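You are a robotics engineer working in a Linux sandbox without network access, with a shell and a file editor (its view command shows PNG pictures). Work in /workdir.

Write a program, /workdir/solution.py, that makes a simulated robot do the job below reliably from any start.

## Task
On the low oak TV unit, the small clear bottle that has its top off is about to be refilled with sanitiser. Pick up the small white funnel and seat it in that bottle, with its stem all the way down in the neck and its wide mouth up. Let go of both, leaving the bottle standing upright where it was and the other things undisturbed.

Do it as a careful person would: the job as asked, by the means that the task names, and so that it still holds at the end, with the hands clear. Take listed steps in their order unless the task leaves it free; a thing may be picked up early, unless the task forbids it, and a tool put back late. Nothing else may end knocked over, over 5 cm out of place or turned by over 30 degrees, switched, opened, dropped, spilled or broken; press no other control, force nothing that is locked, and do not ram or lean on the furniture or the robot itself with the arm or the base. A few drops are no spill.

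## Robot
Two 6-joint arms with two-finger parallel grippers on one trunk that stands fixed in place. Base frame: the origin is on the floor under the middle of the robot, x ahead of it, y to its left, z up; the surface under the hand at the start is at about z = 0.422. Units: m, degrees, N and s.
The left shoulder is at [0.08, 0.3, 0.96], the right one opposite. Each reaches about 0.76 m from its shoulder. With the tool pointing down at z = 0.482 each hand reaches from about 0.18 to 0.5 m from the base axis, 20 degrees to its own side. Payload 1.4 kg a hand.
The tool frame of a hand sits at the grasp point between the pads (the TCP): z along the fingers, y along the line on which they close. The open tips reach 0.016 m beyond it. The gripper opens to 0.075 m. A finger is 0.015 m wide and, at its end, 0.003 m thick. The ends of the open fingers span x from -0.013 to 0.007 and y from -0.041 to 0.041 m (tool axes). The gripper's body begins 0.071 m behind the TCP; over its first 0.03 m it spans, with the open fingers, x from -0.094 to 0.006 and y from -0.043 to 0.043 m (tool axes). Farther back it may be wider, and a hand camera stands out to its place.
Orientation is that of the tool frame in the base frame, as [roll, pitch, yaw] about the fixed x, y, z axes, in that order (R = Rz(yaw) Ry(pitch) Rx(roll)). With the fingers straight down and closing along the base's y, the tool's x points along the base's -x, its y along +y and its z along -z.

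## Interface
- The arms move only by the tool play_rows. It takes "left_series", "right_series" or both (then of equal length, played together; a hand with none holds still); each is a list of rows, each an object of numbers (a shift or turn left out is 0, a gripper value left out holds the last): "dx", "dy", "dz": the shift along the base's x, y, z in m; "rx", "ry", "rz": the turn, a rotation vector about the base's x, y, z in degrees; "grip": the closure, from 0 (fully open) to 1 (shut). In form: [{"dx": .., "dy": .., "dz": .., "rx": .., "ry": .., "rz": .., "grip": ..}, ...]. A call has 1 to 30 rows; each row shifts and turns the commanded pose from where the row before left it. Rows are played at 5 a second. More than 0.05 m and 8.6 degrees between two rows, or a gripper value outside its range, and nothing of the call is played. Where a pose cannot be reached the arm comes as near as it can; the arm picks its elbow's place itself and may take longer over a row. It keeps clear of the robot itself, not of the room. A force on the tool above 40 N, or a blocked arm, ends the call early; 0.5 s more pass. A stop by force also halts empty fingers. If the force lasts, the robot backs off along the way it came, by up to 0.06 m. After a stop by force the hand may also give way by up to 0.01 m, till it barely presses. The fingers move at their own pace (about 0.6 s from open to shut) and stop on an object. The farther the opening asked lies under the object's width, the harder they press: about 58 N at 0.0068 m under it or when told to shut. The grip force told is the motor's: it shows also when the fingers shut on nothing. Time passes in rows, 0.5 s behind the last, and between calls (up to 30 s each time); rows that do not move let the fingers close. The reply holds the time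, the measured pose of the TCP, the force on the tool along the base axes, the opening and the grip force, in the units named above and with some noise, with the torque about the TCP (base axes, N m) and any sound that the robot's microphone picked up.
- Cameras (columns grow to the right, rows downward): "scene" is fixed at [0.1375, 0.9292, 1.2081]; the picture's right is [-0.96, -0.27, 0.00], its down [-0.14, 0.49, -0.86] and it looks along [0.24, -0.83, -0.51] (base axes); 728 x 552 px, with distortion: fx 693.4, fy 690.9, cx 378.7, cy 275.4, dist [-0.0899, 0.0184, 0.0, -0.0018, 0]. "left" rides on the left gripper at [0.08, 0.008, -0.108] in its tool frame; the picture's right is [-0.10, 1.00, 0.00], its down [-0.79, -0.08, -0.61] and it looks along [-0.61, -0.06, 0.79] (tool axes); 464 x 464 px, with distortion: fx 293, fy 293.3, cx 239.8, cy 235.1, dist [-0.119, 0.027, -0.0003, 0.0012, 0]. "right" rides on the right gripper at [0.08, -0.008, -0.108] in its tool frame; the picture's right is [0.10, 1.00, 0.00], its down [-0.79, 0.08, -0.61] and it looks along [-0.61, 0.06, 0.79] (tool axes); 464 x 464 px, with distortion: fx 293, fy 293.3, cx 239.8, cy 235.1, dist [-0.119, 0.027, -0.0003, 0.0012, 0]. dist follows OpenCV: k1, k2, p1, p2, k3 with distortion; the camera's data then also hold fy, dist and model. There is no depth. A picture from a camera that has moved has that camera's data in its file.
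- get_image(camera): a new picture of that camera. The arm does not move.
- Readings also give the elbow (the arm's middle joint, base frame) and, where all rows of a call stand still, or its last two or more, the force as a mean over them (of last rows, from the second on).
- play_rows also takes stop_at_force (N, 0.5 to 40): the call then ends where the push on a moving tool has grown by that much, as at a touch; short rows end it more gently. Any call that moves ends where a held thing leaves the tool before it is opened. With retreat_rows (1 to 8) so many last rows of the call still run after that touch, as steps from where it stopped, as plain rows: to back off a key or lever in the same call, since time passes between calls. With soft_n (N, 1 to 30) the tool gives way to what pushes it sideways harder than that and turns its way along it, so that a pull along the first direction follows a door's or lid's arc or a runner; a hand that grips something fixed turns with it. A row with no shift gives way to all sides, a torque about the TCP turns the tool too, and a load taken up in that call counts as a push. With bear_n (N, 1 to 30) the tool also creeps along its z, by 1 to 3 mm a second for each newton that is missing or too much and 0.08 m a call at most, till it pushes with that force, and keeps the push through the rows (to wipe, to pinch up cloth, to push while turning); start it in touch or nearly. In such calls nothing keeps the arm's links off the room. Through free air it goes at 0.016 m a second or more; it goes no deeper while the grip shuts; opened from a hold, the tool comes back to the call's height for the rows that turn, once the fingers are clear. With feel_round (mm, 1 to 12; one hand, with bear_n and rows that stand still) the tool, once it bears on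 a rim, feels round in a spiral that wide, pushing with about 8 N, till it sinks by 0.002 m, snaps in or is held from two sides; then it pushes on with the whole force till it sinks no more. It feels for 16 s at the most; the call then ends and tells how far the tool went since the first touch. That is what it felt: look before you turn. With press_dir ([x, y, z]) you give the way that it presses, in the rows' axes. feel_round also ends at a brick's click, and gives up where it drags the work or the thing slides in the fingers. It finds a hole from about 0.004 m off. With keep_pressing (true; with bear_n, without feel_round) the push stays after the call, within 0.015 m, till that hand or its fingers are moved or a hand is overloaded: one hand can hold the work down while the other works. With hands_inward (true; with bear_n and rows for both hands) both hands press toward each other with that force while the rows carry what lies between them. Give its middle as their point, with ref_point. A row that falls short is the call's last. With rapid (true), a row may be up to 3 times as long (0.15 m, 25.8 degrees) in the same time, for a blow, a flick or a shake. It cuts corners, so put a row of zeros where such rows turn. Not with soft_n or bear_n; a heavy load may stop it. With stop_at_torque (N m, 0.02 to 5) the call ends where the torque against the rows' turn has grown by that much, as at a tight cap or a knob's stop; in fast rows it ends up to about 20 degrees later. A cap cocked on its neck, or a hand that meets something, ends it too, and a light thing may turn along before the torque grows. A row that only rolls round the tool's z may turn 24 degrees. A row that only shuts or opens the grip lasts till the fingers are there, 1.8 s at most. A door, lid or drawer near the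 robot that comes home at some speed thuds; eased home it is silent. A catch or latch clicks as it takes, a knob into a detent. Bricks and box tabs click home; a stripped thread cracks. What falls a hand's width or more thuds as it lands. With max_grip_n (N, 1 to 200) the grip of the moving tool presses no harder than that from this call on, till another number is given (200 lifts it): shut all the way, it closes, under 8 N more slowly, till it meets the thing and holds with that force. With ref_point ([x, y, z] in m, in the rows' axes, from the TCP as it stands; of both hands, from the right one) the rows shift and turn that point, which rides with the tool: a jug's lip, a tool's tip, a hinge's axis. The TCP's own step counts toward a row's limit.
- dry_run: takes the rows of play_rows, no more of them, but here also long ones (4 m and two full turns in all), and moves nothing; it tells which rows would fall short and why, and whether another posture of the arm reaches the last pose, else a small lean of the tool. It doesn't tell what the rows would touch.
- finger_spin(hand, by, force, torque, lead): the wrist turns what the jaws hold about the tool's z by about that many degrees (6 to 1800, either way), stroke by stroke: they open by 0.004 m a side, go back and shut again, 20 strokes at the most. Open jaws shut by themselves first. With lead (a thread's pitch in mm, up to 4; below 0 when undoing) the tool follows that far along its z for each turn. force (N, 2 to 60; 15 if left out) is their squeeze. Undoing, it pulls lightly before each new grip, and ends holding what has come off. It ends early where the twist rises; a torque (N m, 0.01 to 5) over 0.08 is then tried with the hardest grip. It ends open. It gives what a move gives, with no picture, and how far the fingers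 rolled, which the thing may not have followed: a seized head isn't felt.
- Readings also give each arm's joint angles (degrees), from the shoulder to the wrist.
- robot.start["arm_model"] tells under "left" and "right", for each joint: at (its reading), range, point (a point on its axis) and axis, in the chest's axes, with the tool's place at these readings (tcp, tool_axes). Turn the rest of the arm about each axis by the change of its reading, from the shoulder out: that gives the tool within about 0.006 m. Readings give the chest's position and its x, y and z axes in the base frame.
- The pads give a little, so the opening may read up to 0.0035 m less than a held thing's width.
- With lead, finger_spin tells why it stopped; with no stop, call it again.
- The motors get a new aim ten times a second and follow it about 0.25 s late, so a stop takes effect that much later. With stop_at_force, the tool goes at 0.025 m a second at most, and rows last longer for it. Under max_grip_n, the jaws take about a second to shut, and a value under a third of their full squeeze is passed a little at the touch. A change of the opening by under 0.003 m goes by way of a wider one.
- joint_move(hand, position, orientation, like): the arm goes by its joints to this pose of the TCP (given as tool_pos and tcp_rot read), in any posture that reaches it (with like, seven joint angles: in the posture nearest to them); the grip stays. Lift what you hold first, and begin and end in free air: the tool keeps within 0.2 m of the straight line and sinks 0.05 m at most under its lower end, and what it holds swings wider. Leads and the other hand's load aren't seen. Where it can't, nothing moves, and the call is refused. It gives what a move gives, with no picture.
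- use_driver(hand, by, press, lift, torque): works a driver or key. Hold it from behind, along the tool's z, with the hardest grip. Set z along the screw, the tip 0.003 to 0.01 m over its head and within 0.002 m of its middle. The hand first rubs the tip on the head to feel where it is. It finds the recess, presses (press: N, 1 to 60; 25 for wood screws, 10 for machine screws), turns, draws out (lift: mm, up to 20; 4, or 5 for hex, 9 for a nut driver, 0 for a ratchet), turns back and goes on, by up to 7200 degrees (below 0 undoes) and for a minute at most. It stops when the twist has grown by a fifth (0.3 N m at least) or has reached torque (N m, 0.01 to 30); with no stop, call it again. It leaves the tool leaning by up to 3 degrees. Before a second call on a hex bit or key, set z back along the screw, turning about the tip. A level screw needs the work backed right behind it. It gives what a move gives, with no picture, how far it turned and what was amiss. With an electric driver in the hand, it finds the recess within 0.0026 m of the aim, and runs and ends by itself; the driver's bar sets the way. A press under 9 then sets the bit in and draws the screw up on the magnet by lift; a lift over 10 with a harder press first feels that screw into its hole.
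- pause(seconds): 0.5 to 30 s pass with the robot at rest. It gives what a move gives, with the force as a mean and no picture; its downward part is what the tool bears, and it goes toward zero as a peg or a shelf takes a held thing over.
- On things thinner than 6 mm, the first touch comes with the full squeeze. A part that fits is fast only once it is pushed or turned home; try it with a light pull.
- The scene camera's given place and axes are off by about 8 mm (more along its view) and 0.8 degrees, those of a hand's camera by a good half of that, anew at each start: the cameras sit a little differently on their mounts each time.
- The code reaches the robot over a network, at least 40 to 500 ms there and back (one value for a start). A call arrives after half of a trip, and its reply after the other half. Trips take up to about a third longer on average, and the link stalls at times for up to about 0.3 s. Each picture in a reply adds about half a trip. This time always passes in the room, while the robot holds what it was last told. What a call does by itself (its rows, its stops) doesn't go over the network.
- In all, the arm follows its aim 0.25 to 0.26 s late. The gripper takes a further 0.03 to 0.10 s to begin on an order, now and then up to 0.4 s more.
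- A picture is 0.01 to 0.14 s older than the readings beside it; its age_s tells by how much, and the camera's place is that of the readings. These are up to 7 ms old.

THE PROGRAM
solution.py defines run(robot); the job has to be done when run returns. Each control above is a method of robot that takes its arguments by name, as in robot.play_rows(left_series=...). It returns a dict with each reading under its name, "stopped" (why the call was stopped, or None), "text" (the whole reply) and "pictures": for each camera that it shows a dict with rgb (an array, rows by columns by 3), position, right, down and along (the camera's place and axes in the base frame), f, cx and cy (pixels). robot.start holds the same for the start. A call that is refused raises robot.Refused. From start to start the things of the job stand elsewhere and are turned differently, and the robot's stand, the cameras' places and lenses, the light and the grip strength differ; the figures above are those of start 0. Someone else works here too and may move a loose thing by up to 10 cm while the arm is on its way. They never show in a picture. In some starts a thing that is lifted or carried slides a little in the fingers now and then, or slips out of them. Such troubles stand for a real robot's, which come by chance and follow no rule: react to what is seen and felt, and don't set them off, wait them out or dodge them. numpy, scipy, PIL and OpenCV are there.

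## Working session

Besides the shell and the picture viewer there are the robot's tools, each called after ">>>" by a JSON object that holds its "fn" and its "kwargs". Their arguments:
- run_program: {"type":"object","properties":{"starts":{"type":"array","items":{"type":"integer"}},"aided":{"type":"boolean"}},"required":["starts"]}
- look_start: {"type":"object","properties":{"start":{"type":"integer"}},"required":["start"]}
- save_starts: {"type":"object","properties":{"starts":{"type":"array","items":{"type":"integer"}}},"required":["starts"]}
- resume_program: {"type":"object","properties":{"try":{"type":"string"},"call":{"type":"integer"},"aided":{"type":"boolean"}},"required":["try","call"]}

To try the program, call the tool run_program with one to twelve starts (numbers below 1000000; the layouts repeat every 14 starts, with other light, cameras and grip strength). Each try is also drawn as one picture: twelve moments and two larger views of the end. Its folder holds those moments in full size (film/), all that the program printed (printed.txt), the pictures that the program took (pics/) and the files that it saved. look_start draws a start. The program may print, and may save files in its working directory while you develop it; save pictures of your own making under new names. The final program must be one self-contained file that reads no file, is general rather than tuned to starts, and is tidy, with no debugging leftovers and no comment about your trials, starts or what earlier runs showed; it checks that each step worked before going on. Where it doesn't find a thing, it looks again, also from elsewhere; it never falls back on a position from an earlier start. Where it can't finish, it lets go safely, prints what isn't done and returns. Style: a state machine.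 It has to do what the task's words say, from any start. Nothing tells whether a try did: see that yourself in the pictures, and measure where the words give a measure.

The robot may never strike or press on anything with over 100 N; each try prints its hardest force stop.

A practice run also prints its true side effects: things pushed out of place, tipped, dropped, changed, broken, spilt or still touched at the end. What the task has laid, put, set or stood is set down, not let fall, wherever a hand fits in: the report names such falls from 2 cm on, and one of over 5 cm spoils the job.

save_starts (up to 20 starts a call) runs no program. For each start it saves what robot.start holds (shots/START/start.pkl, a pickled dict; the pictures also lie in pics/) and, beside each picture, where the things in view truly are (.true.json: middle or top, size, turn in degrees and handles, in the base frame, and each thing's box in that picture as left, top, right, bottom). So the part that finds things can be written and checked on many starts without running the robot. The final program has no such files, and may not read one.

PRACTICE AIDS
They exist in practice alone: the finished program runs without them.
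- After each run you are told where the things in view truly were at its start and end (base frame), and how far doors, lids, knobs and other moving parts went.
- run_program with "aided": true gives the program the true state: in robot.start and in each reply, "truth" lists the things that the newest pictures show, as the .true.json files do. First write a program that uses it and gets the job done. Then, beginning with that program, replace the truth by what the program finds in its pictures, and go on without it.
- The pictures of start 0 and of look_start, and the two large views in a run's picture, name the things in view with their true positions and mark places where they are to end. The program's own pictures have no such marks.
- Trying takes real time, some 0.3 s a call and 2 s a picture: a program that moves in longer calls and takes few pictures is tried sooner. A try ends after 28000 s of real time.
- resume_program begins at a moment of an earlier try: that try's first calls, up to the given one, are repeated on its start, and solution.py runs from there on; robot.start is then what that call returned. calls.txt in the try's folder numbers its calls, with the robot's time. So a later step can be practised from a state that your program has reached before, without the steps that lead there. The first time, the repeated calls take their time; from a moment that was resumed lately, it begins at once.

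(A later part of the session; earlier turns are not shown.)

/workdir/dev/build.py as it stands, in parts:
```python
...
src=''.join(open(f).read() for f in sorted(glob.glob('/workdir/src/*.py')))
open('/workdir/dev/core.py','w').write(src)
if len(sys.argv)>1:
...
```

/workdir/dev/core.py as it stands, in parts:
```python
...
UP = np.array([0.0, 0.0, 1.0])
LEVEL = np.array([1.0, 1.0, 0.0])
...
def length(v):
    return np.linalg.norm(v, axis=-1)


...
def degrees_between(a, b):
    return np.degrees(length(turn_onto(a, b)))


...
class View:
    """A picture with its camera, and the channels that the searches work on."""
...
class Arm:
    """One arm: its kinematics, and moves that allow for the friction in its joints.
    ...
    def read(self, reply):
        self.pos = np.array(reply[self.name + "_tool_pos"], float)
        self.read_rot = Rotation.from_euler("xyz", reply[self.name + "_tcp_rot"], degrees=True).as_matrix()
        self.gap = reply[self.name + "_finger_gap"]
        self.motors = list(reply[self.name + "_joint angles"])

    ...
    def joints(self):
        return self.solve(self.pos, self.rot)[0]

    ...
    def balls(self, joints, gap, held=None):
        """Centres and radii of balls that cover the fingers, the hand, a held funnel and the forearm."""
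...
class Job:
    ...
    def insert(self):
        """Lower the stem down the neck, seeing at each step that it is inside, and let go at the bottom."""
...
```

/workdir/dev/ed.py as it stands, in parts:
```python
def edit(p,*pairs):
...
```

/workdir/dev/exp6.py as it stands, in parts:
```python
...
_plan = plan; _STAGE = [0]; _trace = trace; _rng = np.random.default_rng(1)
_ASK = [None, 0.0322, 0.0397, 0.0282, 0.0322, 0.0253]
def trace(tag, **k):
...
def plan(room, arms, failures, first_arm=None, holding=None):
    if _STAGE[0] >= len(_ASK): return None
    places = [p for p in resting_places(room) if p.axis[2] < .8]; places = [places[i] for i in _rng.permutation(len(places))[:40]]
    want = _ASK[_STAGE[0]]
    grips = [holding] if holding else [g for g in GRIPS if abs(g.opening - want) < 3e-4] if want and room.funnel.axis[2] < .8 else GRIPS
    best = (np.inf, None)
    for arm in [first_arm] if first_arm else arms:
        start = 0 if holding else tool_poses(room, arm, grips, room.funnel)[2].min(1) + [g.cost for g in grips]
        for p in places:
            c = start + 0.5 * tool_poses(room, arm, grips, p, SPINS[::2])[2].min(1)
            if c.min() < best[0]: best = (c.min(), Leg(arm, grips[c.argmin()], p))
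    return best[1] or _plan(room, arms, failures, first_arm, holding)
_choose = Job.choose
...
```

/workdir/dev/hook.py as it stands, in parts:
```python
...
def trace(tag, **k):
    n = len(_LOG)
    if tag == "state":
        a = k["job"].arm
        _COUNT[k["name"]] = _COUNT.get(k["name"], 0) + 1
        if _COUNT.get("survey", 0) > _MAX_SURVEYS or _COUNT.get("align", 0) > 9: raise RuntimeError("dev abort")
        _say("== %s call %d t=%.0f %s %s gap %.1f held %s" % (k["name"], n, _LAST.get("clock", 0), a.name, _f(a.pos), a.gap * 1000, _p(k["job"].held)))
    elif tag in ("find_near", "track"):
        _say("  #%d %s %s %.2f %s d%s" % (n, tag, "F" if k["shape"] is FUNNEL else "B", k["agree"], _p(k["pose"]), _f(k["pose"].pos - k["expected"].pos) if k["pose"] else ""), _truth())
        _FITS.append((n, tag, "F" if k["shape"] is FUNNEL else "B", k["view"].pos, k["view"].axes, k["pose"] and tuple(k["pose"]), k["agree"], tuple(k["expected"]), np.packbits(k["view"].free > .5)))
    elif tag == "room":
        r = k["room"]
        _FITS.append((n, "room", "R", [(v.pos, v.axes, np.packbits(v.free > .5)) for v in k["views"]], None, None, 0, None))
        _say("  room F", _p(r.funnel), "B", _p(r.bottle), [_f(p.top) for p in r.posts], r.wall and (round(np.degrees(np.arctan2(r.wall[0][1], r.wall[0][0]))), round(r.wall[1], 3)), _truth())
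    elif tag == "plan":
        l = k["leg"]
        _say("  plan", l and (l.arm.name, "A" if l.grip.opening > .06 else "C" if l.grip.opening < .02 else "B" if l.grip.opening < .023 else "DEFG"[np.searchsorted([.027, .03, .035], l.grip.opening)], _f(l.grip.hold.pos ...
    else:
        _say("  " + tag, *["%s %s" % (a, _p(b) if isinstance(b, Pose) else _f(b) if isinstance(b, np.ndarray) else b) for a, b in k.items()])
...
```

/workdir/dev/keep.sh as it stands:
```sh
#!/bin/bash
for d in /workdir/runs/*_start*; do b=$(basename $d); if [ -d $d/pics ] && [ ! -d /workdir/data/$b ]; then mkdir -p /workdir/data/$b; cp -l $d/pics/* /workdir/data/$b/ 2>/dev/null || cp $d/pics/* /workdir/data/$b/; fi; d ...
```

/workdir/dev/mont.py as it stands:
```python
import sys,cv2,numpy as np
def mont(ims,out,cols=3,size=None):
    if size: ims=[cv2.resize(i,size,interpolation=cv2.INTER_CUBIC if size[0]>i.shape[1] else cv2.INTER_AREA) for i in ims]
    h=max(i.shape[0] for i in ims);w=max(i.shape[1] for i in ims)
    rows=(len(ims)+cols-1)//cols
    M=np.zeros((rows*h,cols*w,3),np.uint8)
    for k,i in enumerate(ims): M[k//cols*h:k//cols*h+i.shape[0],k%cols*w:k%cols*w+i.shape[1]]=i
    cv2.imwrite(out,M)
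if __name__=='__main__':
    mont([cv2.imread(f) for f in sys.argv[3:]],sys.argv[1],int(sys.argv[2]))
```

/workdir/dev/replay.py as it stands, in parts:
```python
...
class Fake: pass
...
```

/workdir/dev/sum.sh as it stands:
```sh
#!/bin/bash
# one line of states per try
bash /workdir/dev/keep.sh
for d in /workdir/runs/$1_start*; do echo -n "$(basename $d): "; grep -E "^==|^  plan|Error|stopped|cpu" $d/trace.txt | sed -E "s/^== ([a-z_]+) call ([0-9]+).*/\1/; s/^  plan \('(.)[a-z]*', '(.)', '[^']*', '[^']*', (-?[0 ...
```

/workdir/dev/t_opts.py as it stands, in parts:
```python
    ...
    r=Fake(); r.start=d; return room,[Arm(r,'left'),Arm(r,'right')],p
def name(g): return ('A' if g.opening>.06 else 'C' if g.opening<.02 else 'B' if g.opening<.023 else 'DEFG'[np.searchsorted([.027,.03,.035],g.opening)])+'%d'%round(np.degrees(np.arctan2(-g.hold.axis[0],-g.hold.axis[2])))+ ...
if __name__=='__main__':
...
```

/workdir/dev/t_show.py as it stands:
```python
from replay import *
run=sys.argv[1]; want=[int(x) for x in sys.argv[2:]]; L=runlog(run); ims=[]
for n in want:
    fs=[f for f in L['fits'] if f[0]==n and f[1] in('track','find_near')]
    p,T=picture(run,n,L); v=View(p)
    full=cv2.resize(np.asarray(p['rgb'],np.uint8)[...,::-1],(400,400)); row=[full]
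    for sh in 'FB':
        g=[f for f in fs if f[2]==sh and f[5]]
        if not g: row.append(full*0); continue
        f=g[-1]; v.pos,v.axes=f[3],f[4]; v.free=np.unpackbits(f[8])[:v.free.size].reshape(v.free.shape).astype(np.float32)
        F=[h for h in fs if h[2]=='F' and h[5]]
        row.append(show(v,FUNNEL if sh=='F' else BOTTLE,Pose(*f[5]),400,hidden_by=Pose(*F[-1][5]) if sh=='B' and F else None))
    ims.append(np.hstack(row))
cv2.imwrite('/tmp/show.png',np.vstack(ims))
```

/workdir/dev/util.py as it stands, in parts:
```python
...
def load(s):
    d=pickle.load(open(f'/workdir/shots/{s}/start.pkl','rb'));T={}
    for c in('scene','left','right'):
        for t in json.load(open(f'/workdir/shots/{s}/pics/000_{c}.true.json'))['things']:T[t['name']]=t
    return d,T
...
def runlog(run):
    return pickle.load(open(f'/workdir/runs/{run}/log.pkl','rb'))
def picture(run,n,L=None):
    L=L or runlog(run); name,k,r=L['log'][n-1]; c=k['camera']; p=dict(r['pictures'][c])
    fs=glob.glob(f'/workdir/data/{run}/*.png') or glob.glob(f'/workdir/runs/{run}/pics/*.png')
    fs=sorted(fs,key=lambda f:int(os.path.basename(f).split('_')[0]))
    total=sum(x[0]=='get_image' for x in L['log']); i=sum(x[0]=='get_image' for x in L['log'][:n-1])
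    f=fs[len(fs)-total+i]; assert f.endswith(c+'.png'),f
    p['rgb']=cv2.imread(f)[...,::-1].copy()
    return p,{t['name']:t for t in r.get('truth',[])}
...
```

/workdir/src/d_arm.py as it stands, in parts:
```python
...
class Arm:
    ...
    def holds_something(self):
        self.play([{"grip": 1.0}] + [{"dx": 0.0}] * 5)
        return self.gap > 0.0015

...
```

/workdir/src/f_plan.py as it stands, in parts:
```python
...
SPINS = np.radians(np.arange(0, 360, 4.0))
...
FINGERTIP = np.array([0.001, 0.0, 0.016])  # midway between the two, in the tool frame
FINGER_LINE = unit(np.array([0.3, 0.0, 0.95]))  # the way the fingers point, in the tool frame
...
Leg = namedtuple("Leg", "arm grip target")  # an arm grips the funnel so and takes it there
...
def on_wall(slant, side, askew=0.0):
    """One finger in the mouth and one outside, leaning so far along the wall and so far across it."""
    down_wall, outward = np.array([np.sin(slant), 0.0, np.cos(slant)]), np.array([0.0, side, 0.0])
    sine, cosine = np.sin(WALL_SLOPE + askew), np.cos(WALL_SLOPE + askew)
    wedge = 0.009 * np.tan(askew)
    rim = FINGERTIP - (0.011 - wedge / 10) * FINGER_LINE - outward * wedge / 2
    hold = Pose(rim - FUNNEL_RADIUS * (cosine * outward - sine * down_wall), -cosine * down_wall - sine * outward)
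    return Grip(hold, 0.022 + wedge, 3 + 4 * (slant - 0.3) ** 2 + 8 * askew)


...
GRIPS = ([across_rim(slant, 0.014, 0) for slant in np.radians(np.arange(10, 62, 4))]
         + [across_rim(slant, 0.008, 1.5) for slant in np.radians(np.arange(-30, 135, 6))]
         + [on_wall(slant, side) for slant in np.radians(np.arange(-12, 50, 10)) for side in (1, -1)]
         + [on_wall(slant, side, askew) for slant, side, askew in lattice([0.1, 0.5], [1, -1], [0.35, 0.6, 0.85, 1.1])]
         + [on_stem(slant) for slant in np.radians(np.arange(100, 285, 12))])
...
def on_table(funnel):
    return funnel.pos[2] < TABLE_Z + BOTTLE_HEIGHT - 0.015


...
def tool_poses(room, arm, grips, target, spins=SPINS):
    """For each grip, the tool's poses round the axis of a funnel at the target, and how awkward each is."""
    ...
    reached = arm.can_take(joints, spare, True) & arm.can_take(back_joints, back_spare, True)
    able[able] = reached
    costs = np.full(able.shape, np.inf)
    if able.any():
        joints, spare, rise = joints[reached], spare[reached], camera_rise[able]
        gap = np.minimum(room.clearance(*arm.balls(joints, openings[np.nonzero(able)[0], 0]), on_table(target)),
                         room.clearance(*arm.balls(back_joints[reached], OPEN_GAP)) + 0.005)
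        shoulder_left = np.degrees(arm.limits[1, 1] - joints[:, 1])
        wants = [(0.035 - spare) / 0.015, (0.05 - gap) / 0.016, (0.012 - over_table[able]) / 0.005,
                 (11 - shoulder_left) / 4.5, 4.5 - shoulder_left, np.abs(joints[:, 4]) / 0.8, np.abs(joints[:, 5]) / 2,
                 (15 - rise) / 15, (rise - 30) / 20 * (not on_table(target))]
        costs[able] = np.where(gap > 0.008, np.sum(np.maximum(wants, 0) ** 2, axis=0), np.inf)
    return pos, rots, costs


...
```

```bash
cd /workdir; grep -vE "follow|  neck|  enter" runs/023_start32/trace.txt | sed -n '/lF\|plan (.left., .F/,$p' | grep -E "^== (grip|rethink|recover)|track|grip miss|shut|plan" | cut -c1-150 | sed -n 1,60p; cd dev; python3 - <<'E'
from util import *
L=runlog('023_start32')
for n,(name,k,r) in enumerate(L['log'],1):
    if name=='play_rows' and any('grip' in row for row in (k.get('left_series') or k.get('right_series'))) and n<185:
        s='left' if 'left_series' in k else 'right'; rows=k[s+'_series']
        if rows[0]['grip']==1 : 
          for m in (n,n+1):
            r=L['log'][m-1][2]
            T=[t for t in r.get('truth',[]) if t['name']=='small funnel']
            print(m,k.get('max_grip_n'),r.get(s+'_finger_gap'),r.get(s+'_grip_force'),T and (T[0]['centre'],T[0]['tilt']))
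E
```

```text
  plan ('left', 'F', '[0.3 -11.0 29.6]', '[-2.5 -96.9 -24.6]', 6, '[524.2 64.7 444.2]<yaw -120 tilt 67>')
  plan ('left', 'F', '[0.3 -11.0 29.6]', '[-2.5 -96.9 -24.6]', 6, '[491.7 68.6 444.2]<yaw -120 tilt 67>')
  #67 track F 0.84 [444.4 30.6 439.2]<yaw 173 tilt 68> d[2.0 1.3 0.8]  TF[467, 34, 435] t67 TB[453, -35] t0
  #69 track F 0.81 [442.3 27.3 440.4]<yaw 173 tilt 67> d[-1.7 -3.4 1.1]  TF[467, 34, 435] t67 TB[453, -35] t0
  #71 track F 0.68 [441.9 26.1 441.8]<yaw 173 tilt 67> d[-0.3 -1.2 1.4]  TF[467, 34, 435] t67 TB[453, -35] t0
  #73 track F 0.76 [441.7 24.6 443.2]<yaw 174 tilt 68> d[-0.2 -1.6 1.4]  TF[467, 34, 435] t67 TB[453, -35] t0
== grip call 73 t=198 left [455.6 47.6 460.3] gap 32.0 held None
  grip miss [-1.8 -0.3 0.2]
  shut gap 0.0008
== rethink call 77 t=205 left [461.2 45.1 461.5] gap 0.8 held [-1.5 -11.3 29.8]<yaw -91 tilt 104>
== recover call 77 t=205 left [461.2 45.1 461.5] gap 0.8 held [-1.5 -11.3 29.8]<yaw -91 tilt 104>
  plan ('right', 'G', '[0.6 8.8 31.1]', '[0.0 100.0 0.0]', -174, '[370.3 -47.5 444.2]<yaw 30 tilt 67>')
  plan ('right', 'G', '[0.6 8.8 31.1]', '[0.0 100.0 0.0]', -174, '[465.5 55.8 444.2]<yaw 30 tilt 67>')
  #100 track F 0.68 [442.3 49.2 449.9]<yaw 105 tilt 65> d[-2.5 -1.9 3.2]  TF[448, 25, 435] t67 TB[453, -35] t0
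  #102 track F 0.63 [450.4 48.7 446.0]<yaw 91 tilt 72> d[7.1 3.4 -3.1]  TF[448, 25, 435] t67 TB[453, -35] t0
== rethink call 103 t=284 right [403.1 16.2 508.2] gap 39.6 held None
== recover call 103 t=284 right [403.1 16.2 508.2] gap 39.6 held None
  plan ('right', 'G', '[0.6 8.8 31.1]', '[0.0 100.0 0.0]', -174, '[380.0 -5.0 444.2]<yaw 90 tilt 67>')
  plan ('right', 'G', '[0.6 8.8 31.1]', '[0.0 100.0 0.0]', -174, '[378.8 -3.7 444.2]<yaw 90 tilt 67>')
  #125 track F 0.85 [447.2 56.3 449.4]<yaw 97 tilt 67> d[-0.8 1.5 0.7]  TF[448, 25, 435] t67 TB[453, -35] t0
  #127 track F 0.68 [448.2 54.4 447.6]<yaw 94 tilt 69> d[0.8 -0.6 -1.4]  TF[448, 25, 435] t67 TB[453, -35] t0
  #129 track F 0.64 [445.5 57.3 447.7]<yaw 93 tilt 68> d[-2.7 1.6 -0.5]  TF[448, 25, 435] t67 TB[453, -35] t0
  #131 track F 0.64 [442.0 58.7 447.7]<yaw 94 tilt 67> d[-3.5 1.2 -0.1]  TF[448, 25, 435] t67 TB[455, -35] t3
== grip call 131 t=364 right [422.9 37.8 462.5] gap 39.2 held None
  grip miss [0.8 3.7 -1.7]
  #133 track F 0.67 [444.0 59.0 447.5]<yaw 93 tilt 68> d[2.0 0.4 -0.2]  TF[448, 25, 435] t67 TB[455, -34] t3
  grip miss [-1.5 0.5 0.4]
  shut gap 0.0161
== rethink call 138 t=374 right [422.8 43.3 472.5] gap 8.0 held [-0.9 9.3 31.4]<yaw 90 tilt 89>
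== recover call 138 t=374 right [422.8 43.3 472.5] gap 8.0 held [-0.9 9.3 31.4]<yaw 90 tilt 89>
  plan ('left', 'E', '[-0.0 14.6 27.1]', '[-4.8 87.8 -47.7]', 6, '[500.8 117.9 444.2]<yaw 90 tilt 67>')
  plan ('left', 'E', '[-0.0 14.6 27.1]', '[-4.8 87.8 -47.7]', 6, '[544.0 148.2 444.2]<yaw 90 tilt 67>')
  #162 track F 0.82 [449.8 36.7 451.7]<yaw 89 tilt 68> d[0.2 -0.4 0.5]  TF[456, 25, 435] t67 TB[453, -35] t0
  #164 track F 0.85 [449.5 37.0 451.0]<yaw 88 tilt 67> d[-0.3 0.0 -0.7]  TF[456, 25, 435] t67 TB[453, -35] t0
  #166 track F 0.79 [450.2 36.4 450.3]<yaw 88 tilt 66> d[0.7 -0.4 -0.6]  TF[456, 25, 435] t67 TB[453, -35] t0
  #168 track F 0.74 [450.7 36.2 449.9]<yaw 89 tilt 68> d[0.6 0.5 -0.4]  TF[456, 25, 435] t67 TB[453, -35] t0
== grip call 168 t=460 left [423.9 30.4 467.6] gap 27.5 held None
  grip miss [-4.8 -0.0 1.7]
  #174 track F 0.78 [450.6 36.0 450.1]<yaw 89 tilt 67> d[-0.1 -0.3 0.2]  TF[456, 25, 435] t67 TB[453, -35] t0
  grip miss [-0.3 -0.3 0.2]
  shut gap 0.0026
  #181 track F 0.88 [443.4 46.9 476.6]<yaw 146 tilt 57> d[-4.1 9.5 7.5]  TF[465, 49, 457] t55 TB[453, -35] t0
  plan ('left', 'E', '[-0.2 21.9 16.9]', '[22.9 20.4 -95.2]', -14, '[552.9 114.4 444.2]<yaw 150 tilt 67>')
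  #183 track F 0.97 [516.5 133.7 520.8]<yaw 150 tilt 65> d[-1.5 0.5 0.4]  TF[539, 129, 505] t64 TB[453, -35] t0
  #185 track F 1.00 [551.1 118.2 476.8]<yaw 150 tilt 67> d[-0.1 -0.0 0.0]  TF[575, 116, 461] t66 TB[453, -35] t0
  #187 track F 1.00 [549.0 118.0 455.6]<yaw 150 tilt 67> d[-0.1 0.1 0.0]  TF[574, 116, 440] t66 TB[453, -35] t0
  plan ('left', 'B', '[1.1 21.4 15.9]', '[-27.5 45.4 -84.7]', 18, '[451.9 -30.9 538.5][0.0 0.0]')
  plan ('left', 'B', '[1.1 21.4 15.9]', '[-27.5 45.4 -84.7]', 18, '[452.4 -48.0 538.5][0.0 0.0]')
  #209 track F 0.93 [556.5 115.3 452.3]<yaw 148 tilt 67> d[-1.2 0.5 1.4]  TF[580, 116, 435] t67 TB[453, -35] t0
  #211 track F 0.94 [556.7 118.4 451.5]<yaw 148 tilt 67> d[-0.0 3.3 -0.9]  TF[580, 116, 435] t67 TB[453, -35] t0
  #213 track F 0.90 [556.8 119.1 451.1]<yaw 149 tilt 67> d[0.0 0.7 -0.4]  TF[580, 116, 435] t67 TB[453, -35] t0
  #215 track F 0.88 [556.4 118.5 451.4]<yaw 149 tilt 68> d[-0.5 -0.6 0.3]  TF[580, 116, 435] t67 TB[453, -35] t0
== grip call 215 t=583 left [553.5 109.0 473.8] gap 21.8 held None
  grip miss [-1.4 -3.7 1.1]
  #217 track F 0.91 [556.5 118.0 451.4]<yaw 149 tilt 67> d[0.1 -0.5 -0.0]  TF[580, 116, 435] t67 TB[453, -35] t0
  grip miss [-0.7 -0.5 -0.1]
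  shut gap 0.0045
  #224 track F 0.89 [551.7 117.3 470.3]<yaw 152 tilt 67> d[-1.7 -1.6 0.3]  TF[575, 117, 453] t66 TB[453, -35] t0
  #227 track F 0.83 [445.2 -27.5 618.3][-0.5 -0.5] d[-0.4 -1.7 -1.8]  TF[445, -10, 587] t6 TB[453, -35] t0
  #227 track B 0.97 [459.6 -55.0 523.2][-5.6 2.5] d[0.0 0.0 0.0]  TF[445, -10, 587] t6 TB[453, -35] t0
32 6 0.004 7.5 ([0.589, 0.191, 0.446], 4)
33 6 0.004 8.0 ([0.589, 0.191, 0.446], 4)
34 12 0.004 7.7 ([0.589, 0.191, 0.446], 4)
35 12 0.004 8.2 ([0.589, 0.191, 0.446], 4)
35 None 0.004 8.2 ([0.589, 0.191, 0.446], 4)
36 None 0.004 8.0 ([0.586, 0.189, 0.463], 3)
37 None 0.004 7.4 ([0.586, 0.189, 0.463], 3)
38 None None None ([0.586, 0.189, 0.463], 3)
74 6 0.0111 5.9 ([0.467, 0.031, 0.435], 66)
75 6 0.011 6.0 ([0.467, 0.031, 0.435], 66)
76 12 0.0008 21.7 ([0.445, 0.024, 0.44], 51)
77 12 0.0008 21.5 ([0.445, 0.024, 0.44], 51)
77 None 0.0008 21.5 ([0.445, 0.024, 0.44], 51)
78 None 0.0008 21.8 ([0.445, 0.024, 0.44], 51)
78 None 0.0008 21.8 ([0.445, 0.024, 0.44], 51)
79 None 0.032 0.0 ([0.448, 0.025, 0.435], 67)
134 6 0.0168 2.7 ([0.449, 0.027, 0.435], 66)
135 6 0.0168 2.6 ([0.449, 0.027, 0.435], 66)
136 12 0.0161 9.2 ([0.449, 0.027, 0.435], 66)
137 12 0.0161 7.8 ([0.45, 0.028, 0.435], 65)
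137 None 0.0161 7.8 ([0.45, 0.028, 0.435], 65)
138 None 0.008 0.0 ([0.456, 0.025, 0.435], 67)
139 None 0.0 42.0 ([0.456, 0.025, 0.435], 67)
140 None 0.04 0.1 ([0.456, 0.025, 0.435], 67)
175 6 0.0028 27.1 ([0.469, 0.046, 0.439], 56)
176 6 0.0026 26.8 ([0.469, 0.046, 0.438], 56)
177 12 0.0026 26.5 ([0.469, 0.046, 0.438], 56)
178 12 0.0026 26.3 ([0.469, 0.046, 0.438], 56)
178 None 0.0026 26.3 ([0.469, 0.046, 0.438], 56)
179 None 0.0026 26.3 ([0.465, 0.049, 0.457], 55)
180 None 0.0026 26.9 ([0.465, 0.049, 0.457], 55)
181 None None None ([0.465, 0.049, 0.457], 55)
```

```bash
cd /workdir; grep -E "room F|find_near F" runs/023_start32/trace.txt | cut -c1-150 | sed -n 7,8p; cd dev; cat > t_tmp.py <<'E'
from replay import *
run='023_start32'; L=runlog(run)
r=Fake(); r.start=dict(L['start']); r.start['pictures']={c:dict(p,rgb=np.zeros((8,8,3),np.uint8)) for c,p in L['start']['pictures'].items()}
a=Arm(r,'right')
for n in (128,130,132):
    a.read(L['log'][n-1][2]); f=[f for f in L['fits'] if f[0]==n+1][0]
    p,T=picture(run,n+1,L); v=View(p); a.skew=a.read_rot.T@f[4]@v.axes.T@a.read_rot
    c,rad=a.balls(a.joints[None],a.gap); c=c[0]
    for b in ([.448,-.020,.5165],[.453,-.035,.513]):
        b=np.array(b); g=np.hypot(np.maximum(length((c-b)*LEVEL)-.016,0),np.maximum(c[:,2]-b[2],0))-rad; k=g.argmin()
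        print(n,'gap %.1f'%(g[k]*1000),k,len(g),((c[k]-a.pos)@a.rot*1000).round(),rad[k],np.degrees(a.joints).round(),degrees_between(a.skew[:,2],UP).round(1))
    print([l for l in L['log'][n-1][2]['text'].split('\n') if 'lean' in l or 'touch' in l])
E
python3 t_tmp.py; python3 t_show.py 023_start32 129 131
```

```text
  room F [449.2 53.4 444.2]<yaw 93 tilt 67> B [456.1 -25.7 513.0][0.0 0.0] ['[626.0 66.7 546.0]', '[563.0 8.6 546.0]', '[404.5 -152.6 622.0]', '[404.5
  #121 find_near F 0.74 [447.9 56.6 449.3]<yaw 94 tilt 66> d[-1.3 3.1 5.2]  TF[448, 25, 435] t67 TB[453, -35] t0
128 gap 13.3 62 117 [-38. -20. -31.] 0.0 [ 45. 100.  70. -38. -16.  47.] 1.0
128 gap 25.9 93 117 [-23. -34. -25.] 0.0 [ 45. 100.  70. -38. -16.  47.] 1.0
[]
130 gap 7.0 64 117 [-51. -20. -42.] 0.0 [ 45. 105.  61. -33. -17.  47.] 1.2
130 gap 15.8 76 117 [-60. -49. -61.] 0.0 [ 45. 105.  61. -33. -17.  47.] 1.2
[]
132 gap 9.1 64 117 [-51. -20. -42.] 0.0 [ 45. 105.  61. -33. -16.  47.] 1.2
132 gap 15.7 76 117 [-60. -49. -61.] 0.0 [ 45. 105.  61. -33. -16.  47.] 1.2
[]
```

View /tmp/show.png

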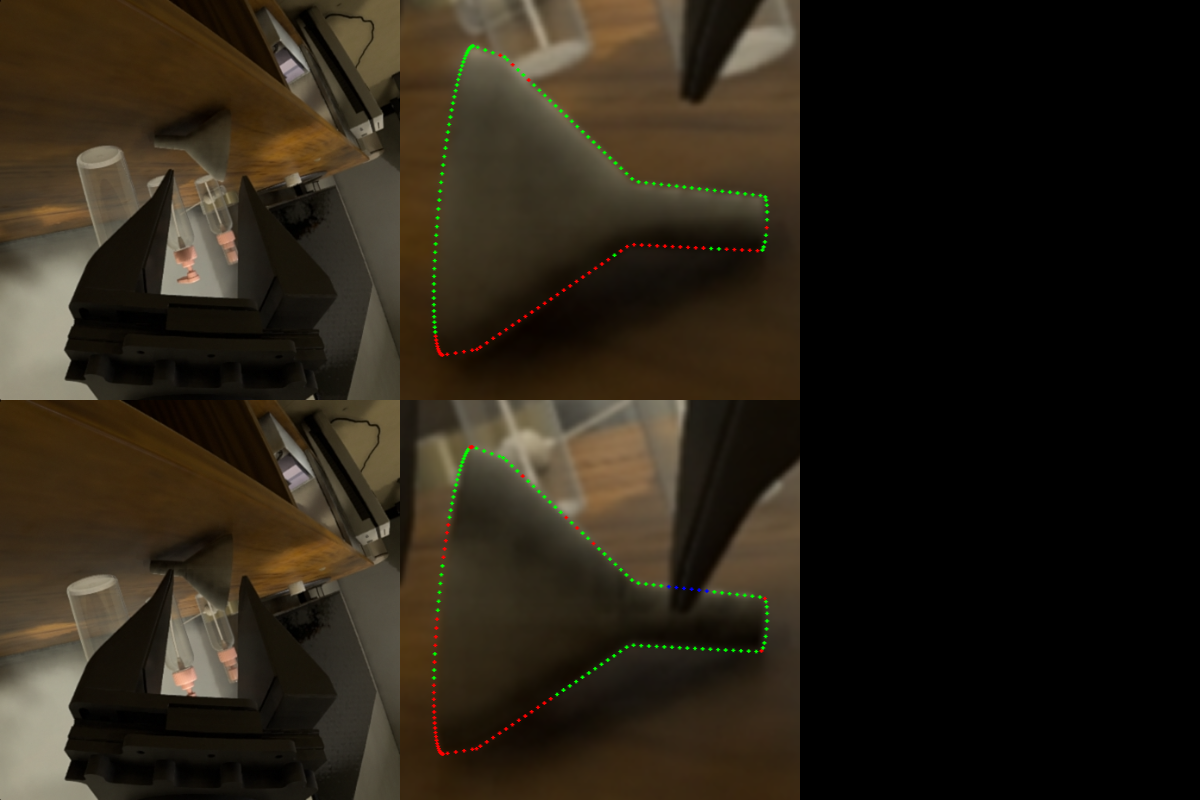

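```bash
cd /workdir/dev; python3 - <<'E'
import pickle,glob,collections
c=collections.Counter()
for f in sorted(glob.glob('/workdir/runs/0[0-9][0-9]_*/log.pkl')):
    try: L=pickle.load(open(f,'rb'))['log']
    except Exception as e: continue
    for n,k,r in L:
        for s in('left','right'):
            g=r.get(s+'_finger_gap')
            if g is not None and g<.003: c[f.split('/')[3],round(g*1000,1)]+=1
print(sorted(c.items()))
E
cd /workdir; cat > /tmp/e5.py <<'E'
import sys; sys.path.insert(0,'/workdir/dev')
from ed import edit
edit('f_plan.py',
 ('''    """One finger in the mouth and one outside, leaning so far along the wall and so far across it."""
''','''    """One finger in the mouth and one outside, leaning so far along the wall and so far across it.

    Fingers that are askew must bite deeper, since the funnel slides back as they turn it square.
    """
'''),
 ('''    wedge = 0.009 * np.tan(askew)
    rim = FINGERTIP - (0.011 - wedge / 10) * FINGER_LINE - outward * wedge / 2
''','''    wedge = 0.02 * askew
    rim = FINGERTIP - (0.011 + 0.008 * np.sin(askew)) * FINGER_LINE - outward * wedge / 2
'''),
 ("(0.012 - over_table[able]) / 0.005,\n","(0.012 - over_table[able]) / 0.005,\n                 (0.02 - gap) / 0.003 * on_table(target),\n"))
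edit('d_arm.py',("self.gap > 0.0015","self.gap > 0.0006"))
for f in('hook','t_opts'):
    p='/workdir/dev/%s.py'%f; s=open(p).read().replace('[.027, .03, .035]','[.03, .035, .04]').replace('[.027,.03,.035]','[.03,.035,.04]'); open(p,'w').write(s)
p='/workdir/dev/exp6.py'; s=open(p).read().replace('[None, 0.0322, 0.0397, 0.0282, 0.0322, 0.0253]','[None, 0.039, 0.044, 0.034, 0.039, 0.044, 0.029]')
s=s.replace("if want and room.funnel.axis[2] < .8 else GRIPS","if want and room.funnel.axis[2] < .8 else GRIPS")
s=s.replace("    return best[1] or _plan(room, arms, failures, first_arm, holding)","    if not best[1] and not holding: return _plan(room, arms, failures, first_arm) and _plan(room, arms, failures, first_arm)._replace(target=min(places, key=lambda p: tool_poses(room, _plan(room, arms, failures, first_arm).arm, [_plan(room, arms, failures, first_arm).grip], p)[2].min())) if 0 else _any(room, arms, first_arm, places)\n    return best[1] or _plan(room, arms, failures, first_arm, holding)")
s+='''
def _any(room, arms, first_arm, places):
    best = (np.inf, None)
    for arm in [first_arm] if first_arm else arms:
        start = tool_poses(room, arm, GRIPS, room.funnel)[2].min(1) + [g.cost for g in GRIPS]
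        for p in places[:15]:
            c = start + 0.5 * tool_poses(room, arm, GRIPS, p, SPINS[::2])[2].min(1)
            if c.min() < best[0]: best = (c.min(), Leg(arm, GRIPS[c.argmin()], p))
    return best[1]
'''
open(p,'w').write(s)
E
python3 /tmp/e5.py; python3 dev/build.py dev/hook.py dev/exp6.py
```

```text
[(('006_start7', 0.4), 10), (('010_start16', 0.4), 5), (('011_start26', 2.4), 1), (('011_start26', 2.5), 13), (('011_start26', 2.6), 1), (('011_start26', 2.7), 6), (('011_start26', 2.8), 2), (('011_start39', 0.0), 1), (('015_start39', 0.0), 20), (('015_start39', 0.2), 5), (('015_start39', 0.5), 5), (('020_start16', 0.2), 2), (('023_start32', 0.0), 1), (('023_start32', 0.8), 3), (('023_start32', 2.6), 9), (('023_start32', 2.8), 1)]
```

>>> {"fn": "run_program", "kwargs": {"starts": [27,25], "aided": true}}

```text
start 27: the program ran to its end; ended at 847 s after 339 calls; force stops 0; side effects: funnel tipped; picture: runs/024_start27/film.png
truly, at the start (base frame, m): small funnel middle [0.504, 0.022, 0.445], turned 142.0 degrees; small white-topped spray bottle middle [0.639, -0.097, 0.467], turned -24.0 degrees; large black pump head middle [0.444, -0.193, 0.654], slid to -0.0 (shut 0.0, open 0.014); large black pump top middle [0.441, -0.199, 0.531], turned 165.0 degrees; large black-topped pump bottle middle [0.441, -0.199, 0.52], turned 165.0 degrees; small pink pump middle [0.6, -0.04, 0.533], slid to -0.0 (shut 0.0, open 0.006); pink pump top middle [0.596, -0.037, 0.474], turned -41.0 degrees; small pink-topped lotion bottle middle [0.596, -0.037, 0.467], turned -41.0 degrees; pink spray button middle [0.658, 0.022, 0.533], slid to -0.0 (shut 0.0, open 0.005); clear spray cover middle [0.658, 0.022, 0.529], turned -35.0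 degrees; pink spray top middle [0.658, 0.022, 0.475], turned -35.0 degrees
truly, at the end (base frame, m): small funnel middle [0.391, -0.087, 0.435], turned -98.0 degrees; small white-topped spray bottle middle [0.639, -0.097, 0.467], turned -24.0 degrees; large black pump head middle [0.444, -0.193, 0.654], slid to -0.0 (shut 0.0, open 0.014); large black pump top middle [0.441, -0.199, 0.531], turned 165.0 degrees; large black-topped pump bottle middle [0.441, -0.199, 0.52], turned 165.0 degrees
truly, parts that move: large black pump head slides from 0 (shut) to 14 (open) mm: -0 at the start, -0 to -0 on the way, -0 at the end; small pink pump slides from 0 (shut) to 6 (open) mm: -0 at the start, -0 to -0 on the way, -0 at the end; pink spray button slides from 0 (shut) to 5 (open) mm: -0 at the start, -0 to -0 on the way, -0 at the end; white spray button slides from 0 (shut) to 5 (open) mm: -0 at the start, -0 to -0 on the way, -0 at the end
Not done: the funnel is not seated in the bottle.

start 25: the program ran to its end; ended at 751 s after 302 calls; force stops 0; side effects: funnel tipped; picture: runs/024_start25/film.png
truly, at the start (base frame, m): small funnel middle [0.426, 0.028, 0.445], turned -70.0 degrees; small white-topped spray bottle middle [0.626, -0.129, 0.467], turned -176.0 degrees; large black pump head middle [0.409, -0.158, 0.654], slid to -0.0 (shut 0.0, open 0.014); large black pump top middle [0.405, -0.163, 0.531], turned 165.0 degrees; small pink pump middle [0.565, -0.005, 0.533], slid to -0.0 (shut 0.0, open 0.006); pink spray button middle [0.623, 0.057, 0.533], slid to -0.0 (shut 0.0, open 0.005); clear spray cover middle [0.623, 0.057, 0.529], turned -35.0 degrees; pink pump top middle [0.561, -0.001, 0.474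], turned -41.0 degrees; large black-topped pump bottle middle [0.405, -0.163, 0.52], turned 165.0 degrees; pink spray top middle [0.623, 0.057, 0.475], turned -35.0 degrees; small pink-topped lotion bottle middle [0.561, -0.001, 0.467], turned -41.0 degrees; small pink-topped spray bottle middle [0.623, 0.057, 0.467], turned -35.0 degrees; white spray button middle [0.725, 0.092, 0.432], slid to -0.0 (shut 0.0, open 0.005); white spray top middle [0.766, 0.05, 0.436], turned -135.0 degrees
truly, at the end (base frame, m): small funnel middle [0.531, 0.119, 0.435], turned -2.0 degrees; small white-topped spray bottle middle [0.626, -0.129, 0.467], turned -176.0 degrees; large black pump head middle [0.409, -0.158, 0.654], slid to -0.0 (shut 0.0, open 0.014); large black pump top middle [0.405, -0.163, 0.531], turned 165.0 degrees; large black-topped pump bottle middle [0.405, -0.163, 0.52], turned 165.0 degrees
truly, parts that move: large black pump head slides from 0 (shut) to 14 (open) mm: -0 at the start, -0 to -0 on the way, -0 at the end; small pink pump slides from 0 (shut) to 6 (open) mm: -0 at the start, -0 to -0 on the way, -0 at the end; pink spray button slides from 0 (shut) to 5 (open) mm: -0 at the start, -0 to -0 on the way, -0 at the end; white spray button slides from 0 (shut) to 5 (open) mm: -0 at the start, -0 to -0 on the way, -0 at the end
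Not done: the funnel is not seated in the bottle.
```

```bash
cd /workdir; ls runs | tail -8; bash dev/sum.sh 024; grep -A2 shut runs/024_start*/trace.txt | cut -c1-260; wc -l src/*.py
```

```text
021_start36
021_start37
022_start24
022_start37
023_start32
023_start35
024_start25
024_start27
024_start25: survey choose (lA46>444) approach reach (lA42>444) grip carry set_down survey choose (lF6>444) approach reach (lF6>444) grip   stopped why py", line 564, in play     raise Stopped(reply["stopped"] or "out of reach") <run_path>.Stopped: stopped in row 5 (left hand): the held thing left the tool; the commanded pose is now the measured one rethink recover survey choose (lG-151>444) approach reach (lG-151>444) grip rethink recover survey choose (lE29>444) approach reach (lA-24>444) grip carry set_down survey choose (lA-24>444) approach reach (lA-24>444) grip carry set_down survey choose (lA-30>444) approach reach (lA-30>444) grip carry set_down survey choose (lD6>444) approach reach (lD6>444) grip carry set_down survey choose cpu 265 t=751
024_start27: survey choose (rA54>444) approach reach (rA46>444) grip carry set_down survey choose (lB-2>444) approach reach (lB8>444) grip carry set_down survey choose (rA-30>444) approach reach (rB-2>444) grip carry set_down survey choose (lE6>444) approach reach (lE6>444) grip choose (lE3>444) carry set_down survey choose (lA-30>444) approach reach (lA-30>444) grip carry set_down survey choose (lA-30>444) approach reach (lA-30>444) grip carry set_down survey choose (rD29>444) approach reach (rD29>444) grip carry set_down survey choose cpu 316 t=847
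runs/024_start25/trace.txt:  shut gap 0.0452
runs/024_start25/trace.txt-  follow move [-0.1 0.0 20.0] miss [-1.2 0.6 -1.2] jm [-0.0 0.2 0.0 -0.2 -0.0 0.1] lag [-0.0 -1.0 0.3 -0.3 0.1 -0.1]
runs/024_start25/trace.txt-  #35 track F 0.94 [426.4 24.6 482.6][0.5 0.2] d[0.8 0.3 -1.8]  TF[425, 29, 465] t1 TB[626, -129] t0
--
runs/024_start25/trace.txt:  shut gap 0.013
runs/024_start25/trace.txt-  stopped why py", line 564, in play
runs/024_start25/trace.txt-    raise Stopped(reply["stopped"] or "out of reach")
--
runs/024_start25/trace.txt:  shut gap 0.0001
runs/024_start25/trace.txt-== rethink call 111 t=274 left [466.6 61.4 449.7] gap 0.1 held [6.4 -11.5 19.6]<yaw -93 tilt 88>
runs/024_start25/trace.txt-== recover call 111 t=274 left [466.6 61.4 449.7] gap 0.1 held [6.4 -11.5 19.6]<yaw -93 tilt 88>
--
runs/024_start25/trace.txt:  shut gap 0.0461
runs/024_start25/trace.txt-  follow move [-0.1 0.1 20.0] miss [-1.6 0.1 -0.8] jm [-0.0 0.0 0.5 -0.7 -0.2 -0.0] lag [-0.1 -0.8 -0.2 0.3 0.5 -0.3]
runs/024_start25/trace.txt-  #151 track F 0.93 [478.1 4.7 457.4]<yaw 170 tilt 60> d[2.9 -0.5 -0.3]  TF[497, 6, 454] t67 TB[626, -129] t0
--
runs/024_start25/trace.txt:  shut gap 0.0467
runs/024_start25/trace.txt-  follow move [-0.1 0.1 20.0] miss [-1.0 1.0 -0.0] jm [0.0 -0.1 0.5 -0.7 -0.2 0.1] lag [-0.2 -0.7 -0.2 0.2 0.5 -0.4]
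runs/024_start25/trace.txt-  #194 track F 0.84 [407.7 -25.4 459.6]<yaw 154 tilt 68> d[1.7 -0.5 0.1]  TF[427, -29, 454] t67 TB[626, -129] t0
--
runs/024_start25/trace.txt:  shut gap 0.0465
runs/024_start25/trace.txt-  follow move [-0.1 0.0 20.0] miss [-0.7 1.7 -0.6] jm [0.2 0.1 0.2 -0.3 -0.1 0.2] lag [-0.1 -0.9 0.1 -0.2 -0.2 0.0]
runs/024_start25/trace.txt-  #237 track F 0.97 [500.7 130.0 456.6]<yaw 152 tilt 70> d[1.9 -1.0 -0.0]  TF[518, 123, 454] t66 TB[626, -129] t0
--
runs/024_start25/trace.txt:  shut gap 0.0051
runs/024_start25/trace.txt-  follow move [-0.1 0.0 20.0] miss [-0.8 1.7 -0.8] jm [0.2 0.1 -0.0 0.3 -0.1 0.1] lag [-0.0 -0.9 0.3 0.2 -0.2 0.2]
runs/024_start25/trace.txt-  #279 track F 0.84 [487.6 62.1 463.6]<yaw 141 tilt 59> d[1.1 3.6 3.7]  TF[504, 51, 456] t57 TB[626, -129] t0
--
runs/024_start27/trace.txt:  shut gap 0.0449
runs/024_start27/trace.txt-  follow move [-0.1 -0.1 20.0] miss [-0.5 -0.6 -0.5] jm [-0.0 0.1 0.3 -0.6 0.1 -0.1] lag [0.1 -0.9 0.0 0.1 -0.4 0.2]
runs/024_start27/trace.txt-  #33 track F 0.85 [499.6 29.6 494.7][-1.3 -0.2] d[4.7 1.6 -0.2]  TF[504, 19, 464] t0 TB[639, -97] t0
--
runs/024_start27/trace.txt:  shut gap 0.0041
runs/024_start27/trace.txt-  follow move [-0.1 0.1 20.0] miss [0.3 0.7 -0.7] jm [0.0 0.0 -0.1 0.3 0.1 0.2] lag [0.0 -0.8 0.4 -0.8 -0.2 -0.1]
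runs/024_start27/trace.txt-  #77 track F 0.74 [411.5 -92.1 477.9]<yaw 147 tilt 72> d[2.6 0.3 -0.5]  TF[439, -87, 456] t72 TB[639, -97] t0
--
runs/024_start27/trace.txt:  shut gap 0.0048
runs/024_start27/trace.txt-  follow move [-0.0 -0.0 20.0] miss [-4.6 -3.3 -2.9] jm [0.1 0.2 0.3 0.5 0.1 0.2] lag [0.1 -1.0 0.0 -0.1 -0.4 0.2]
runs/024_start27/trace.txt-  #120 track F 0.84 [440.1 -44.7 463.1]<yaw 145 tilt 70> d[0.7 -1.1 0.0]  TF[465, -67, 452] t69 TB[639, -97] t0
--
runs/024_start27/trace.txt:  shut gap 0.0085
runs/024_start27/trace.txt-  follow move [-0.1 0.0 20.0] miss [-2.5 3.1 -3.0] jm [0.1 0.4 -0.2 0.6 -0.0 0.2] lag [0.0 -1.2 0.5 -0.2 -0.3 0.2]
runs/024_start27/trace.txt-  #174 track F 0.84 [445.6 1.8 474.0]<yaw 153 tilt 45> d[-1.1 3.8 6.6]  TF[463, 6, 452] t44 TB[639, -97] t0
--
runs/024_start27/trace.txt:  shut gap 0.0468
runs/024_start27/trace.txt-  follow move [-0.1 0.0 20.0] miss [-2.5 0.9 -1.5] jm [-0.1 0.1 0.5 -0.3 0.0 -0.2] lag [-0.1 -0.9 -0.1 -0.1 0.3 -0.1]
runs/024_start27/trace.txt-  #220 track F 0.93 [522.6 56.4 469.1]<yaw 177 tilt 61> d[4.2 1.2 -0.6]  TF[550, 70, 452] t67 TB[639, -97] t0
--
runs/024_start27/trace.txt:  shut gap 0.0465
runs/024_start27/trace.txt-  follow move [-0.1 0.0 20.0] miss [-0.4 -0.3 0.2] jm [0.0 0.0 0.4 -0.7 -0.3 0.2] lag [0.1 -0.8 -0.0 0.3 -0.0 0.2]
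runs/024_start27/trace.txt-  #270 track F 0.97 [516.5 66.9 470.3]<yaw 122 tilt 72> d[2.1 -2.6 0.7]  TF[528, 56, 455] t67 TB[639, -97] t0
--
runs/024_start27/trace.txt:  shut gap 0.0051
runs/024_start27/trace.txt-  follow move [-0.1 -0.1 20.0] miss [-0.9 -0.2 -1.6] jm [0.0 0.3 -0.2 0.1 -0.0 0.2] lag [0.1 -1.1 0.6 -0.6 -0.3 0.1]
runs/024_start27/trace.txt-  #317 track F 0.81 [473.9 49.8 472.6]<yaw 150 tilt 60> d[-1.2 -2.8 2.1]  TF[497, 30, 455] t58 TB[639, -97] t0
   79 src/a_head.py
  231 src/b_vision.py
   88 src/c_scan.py
  291 src/d_arm.py
  106 src/e_room.py
  168 src/f_plan.py
  502 src/g_job.py
 1465 total
```

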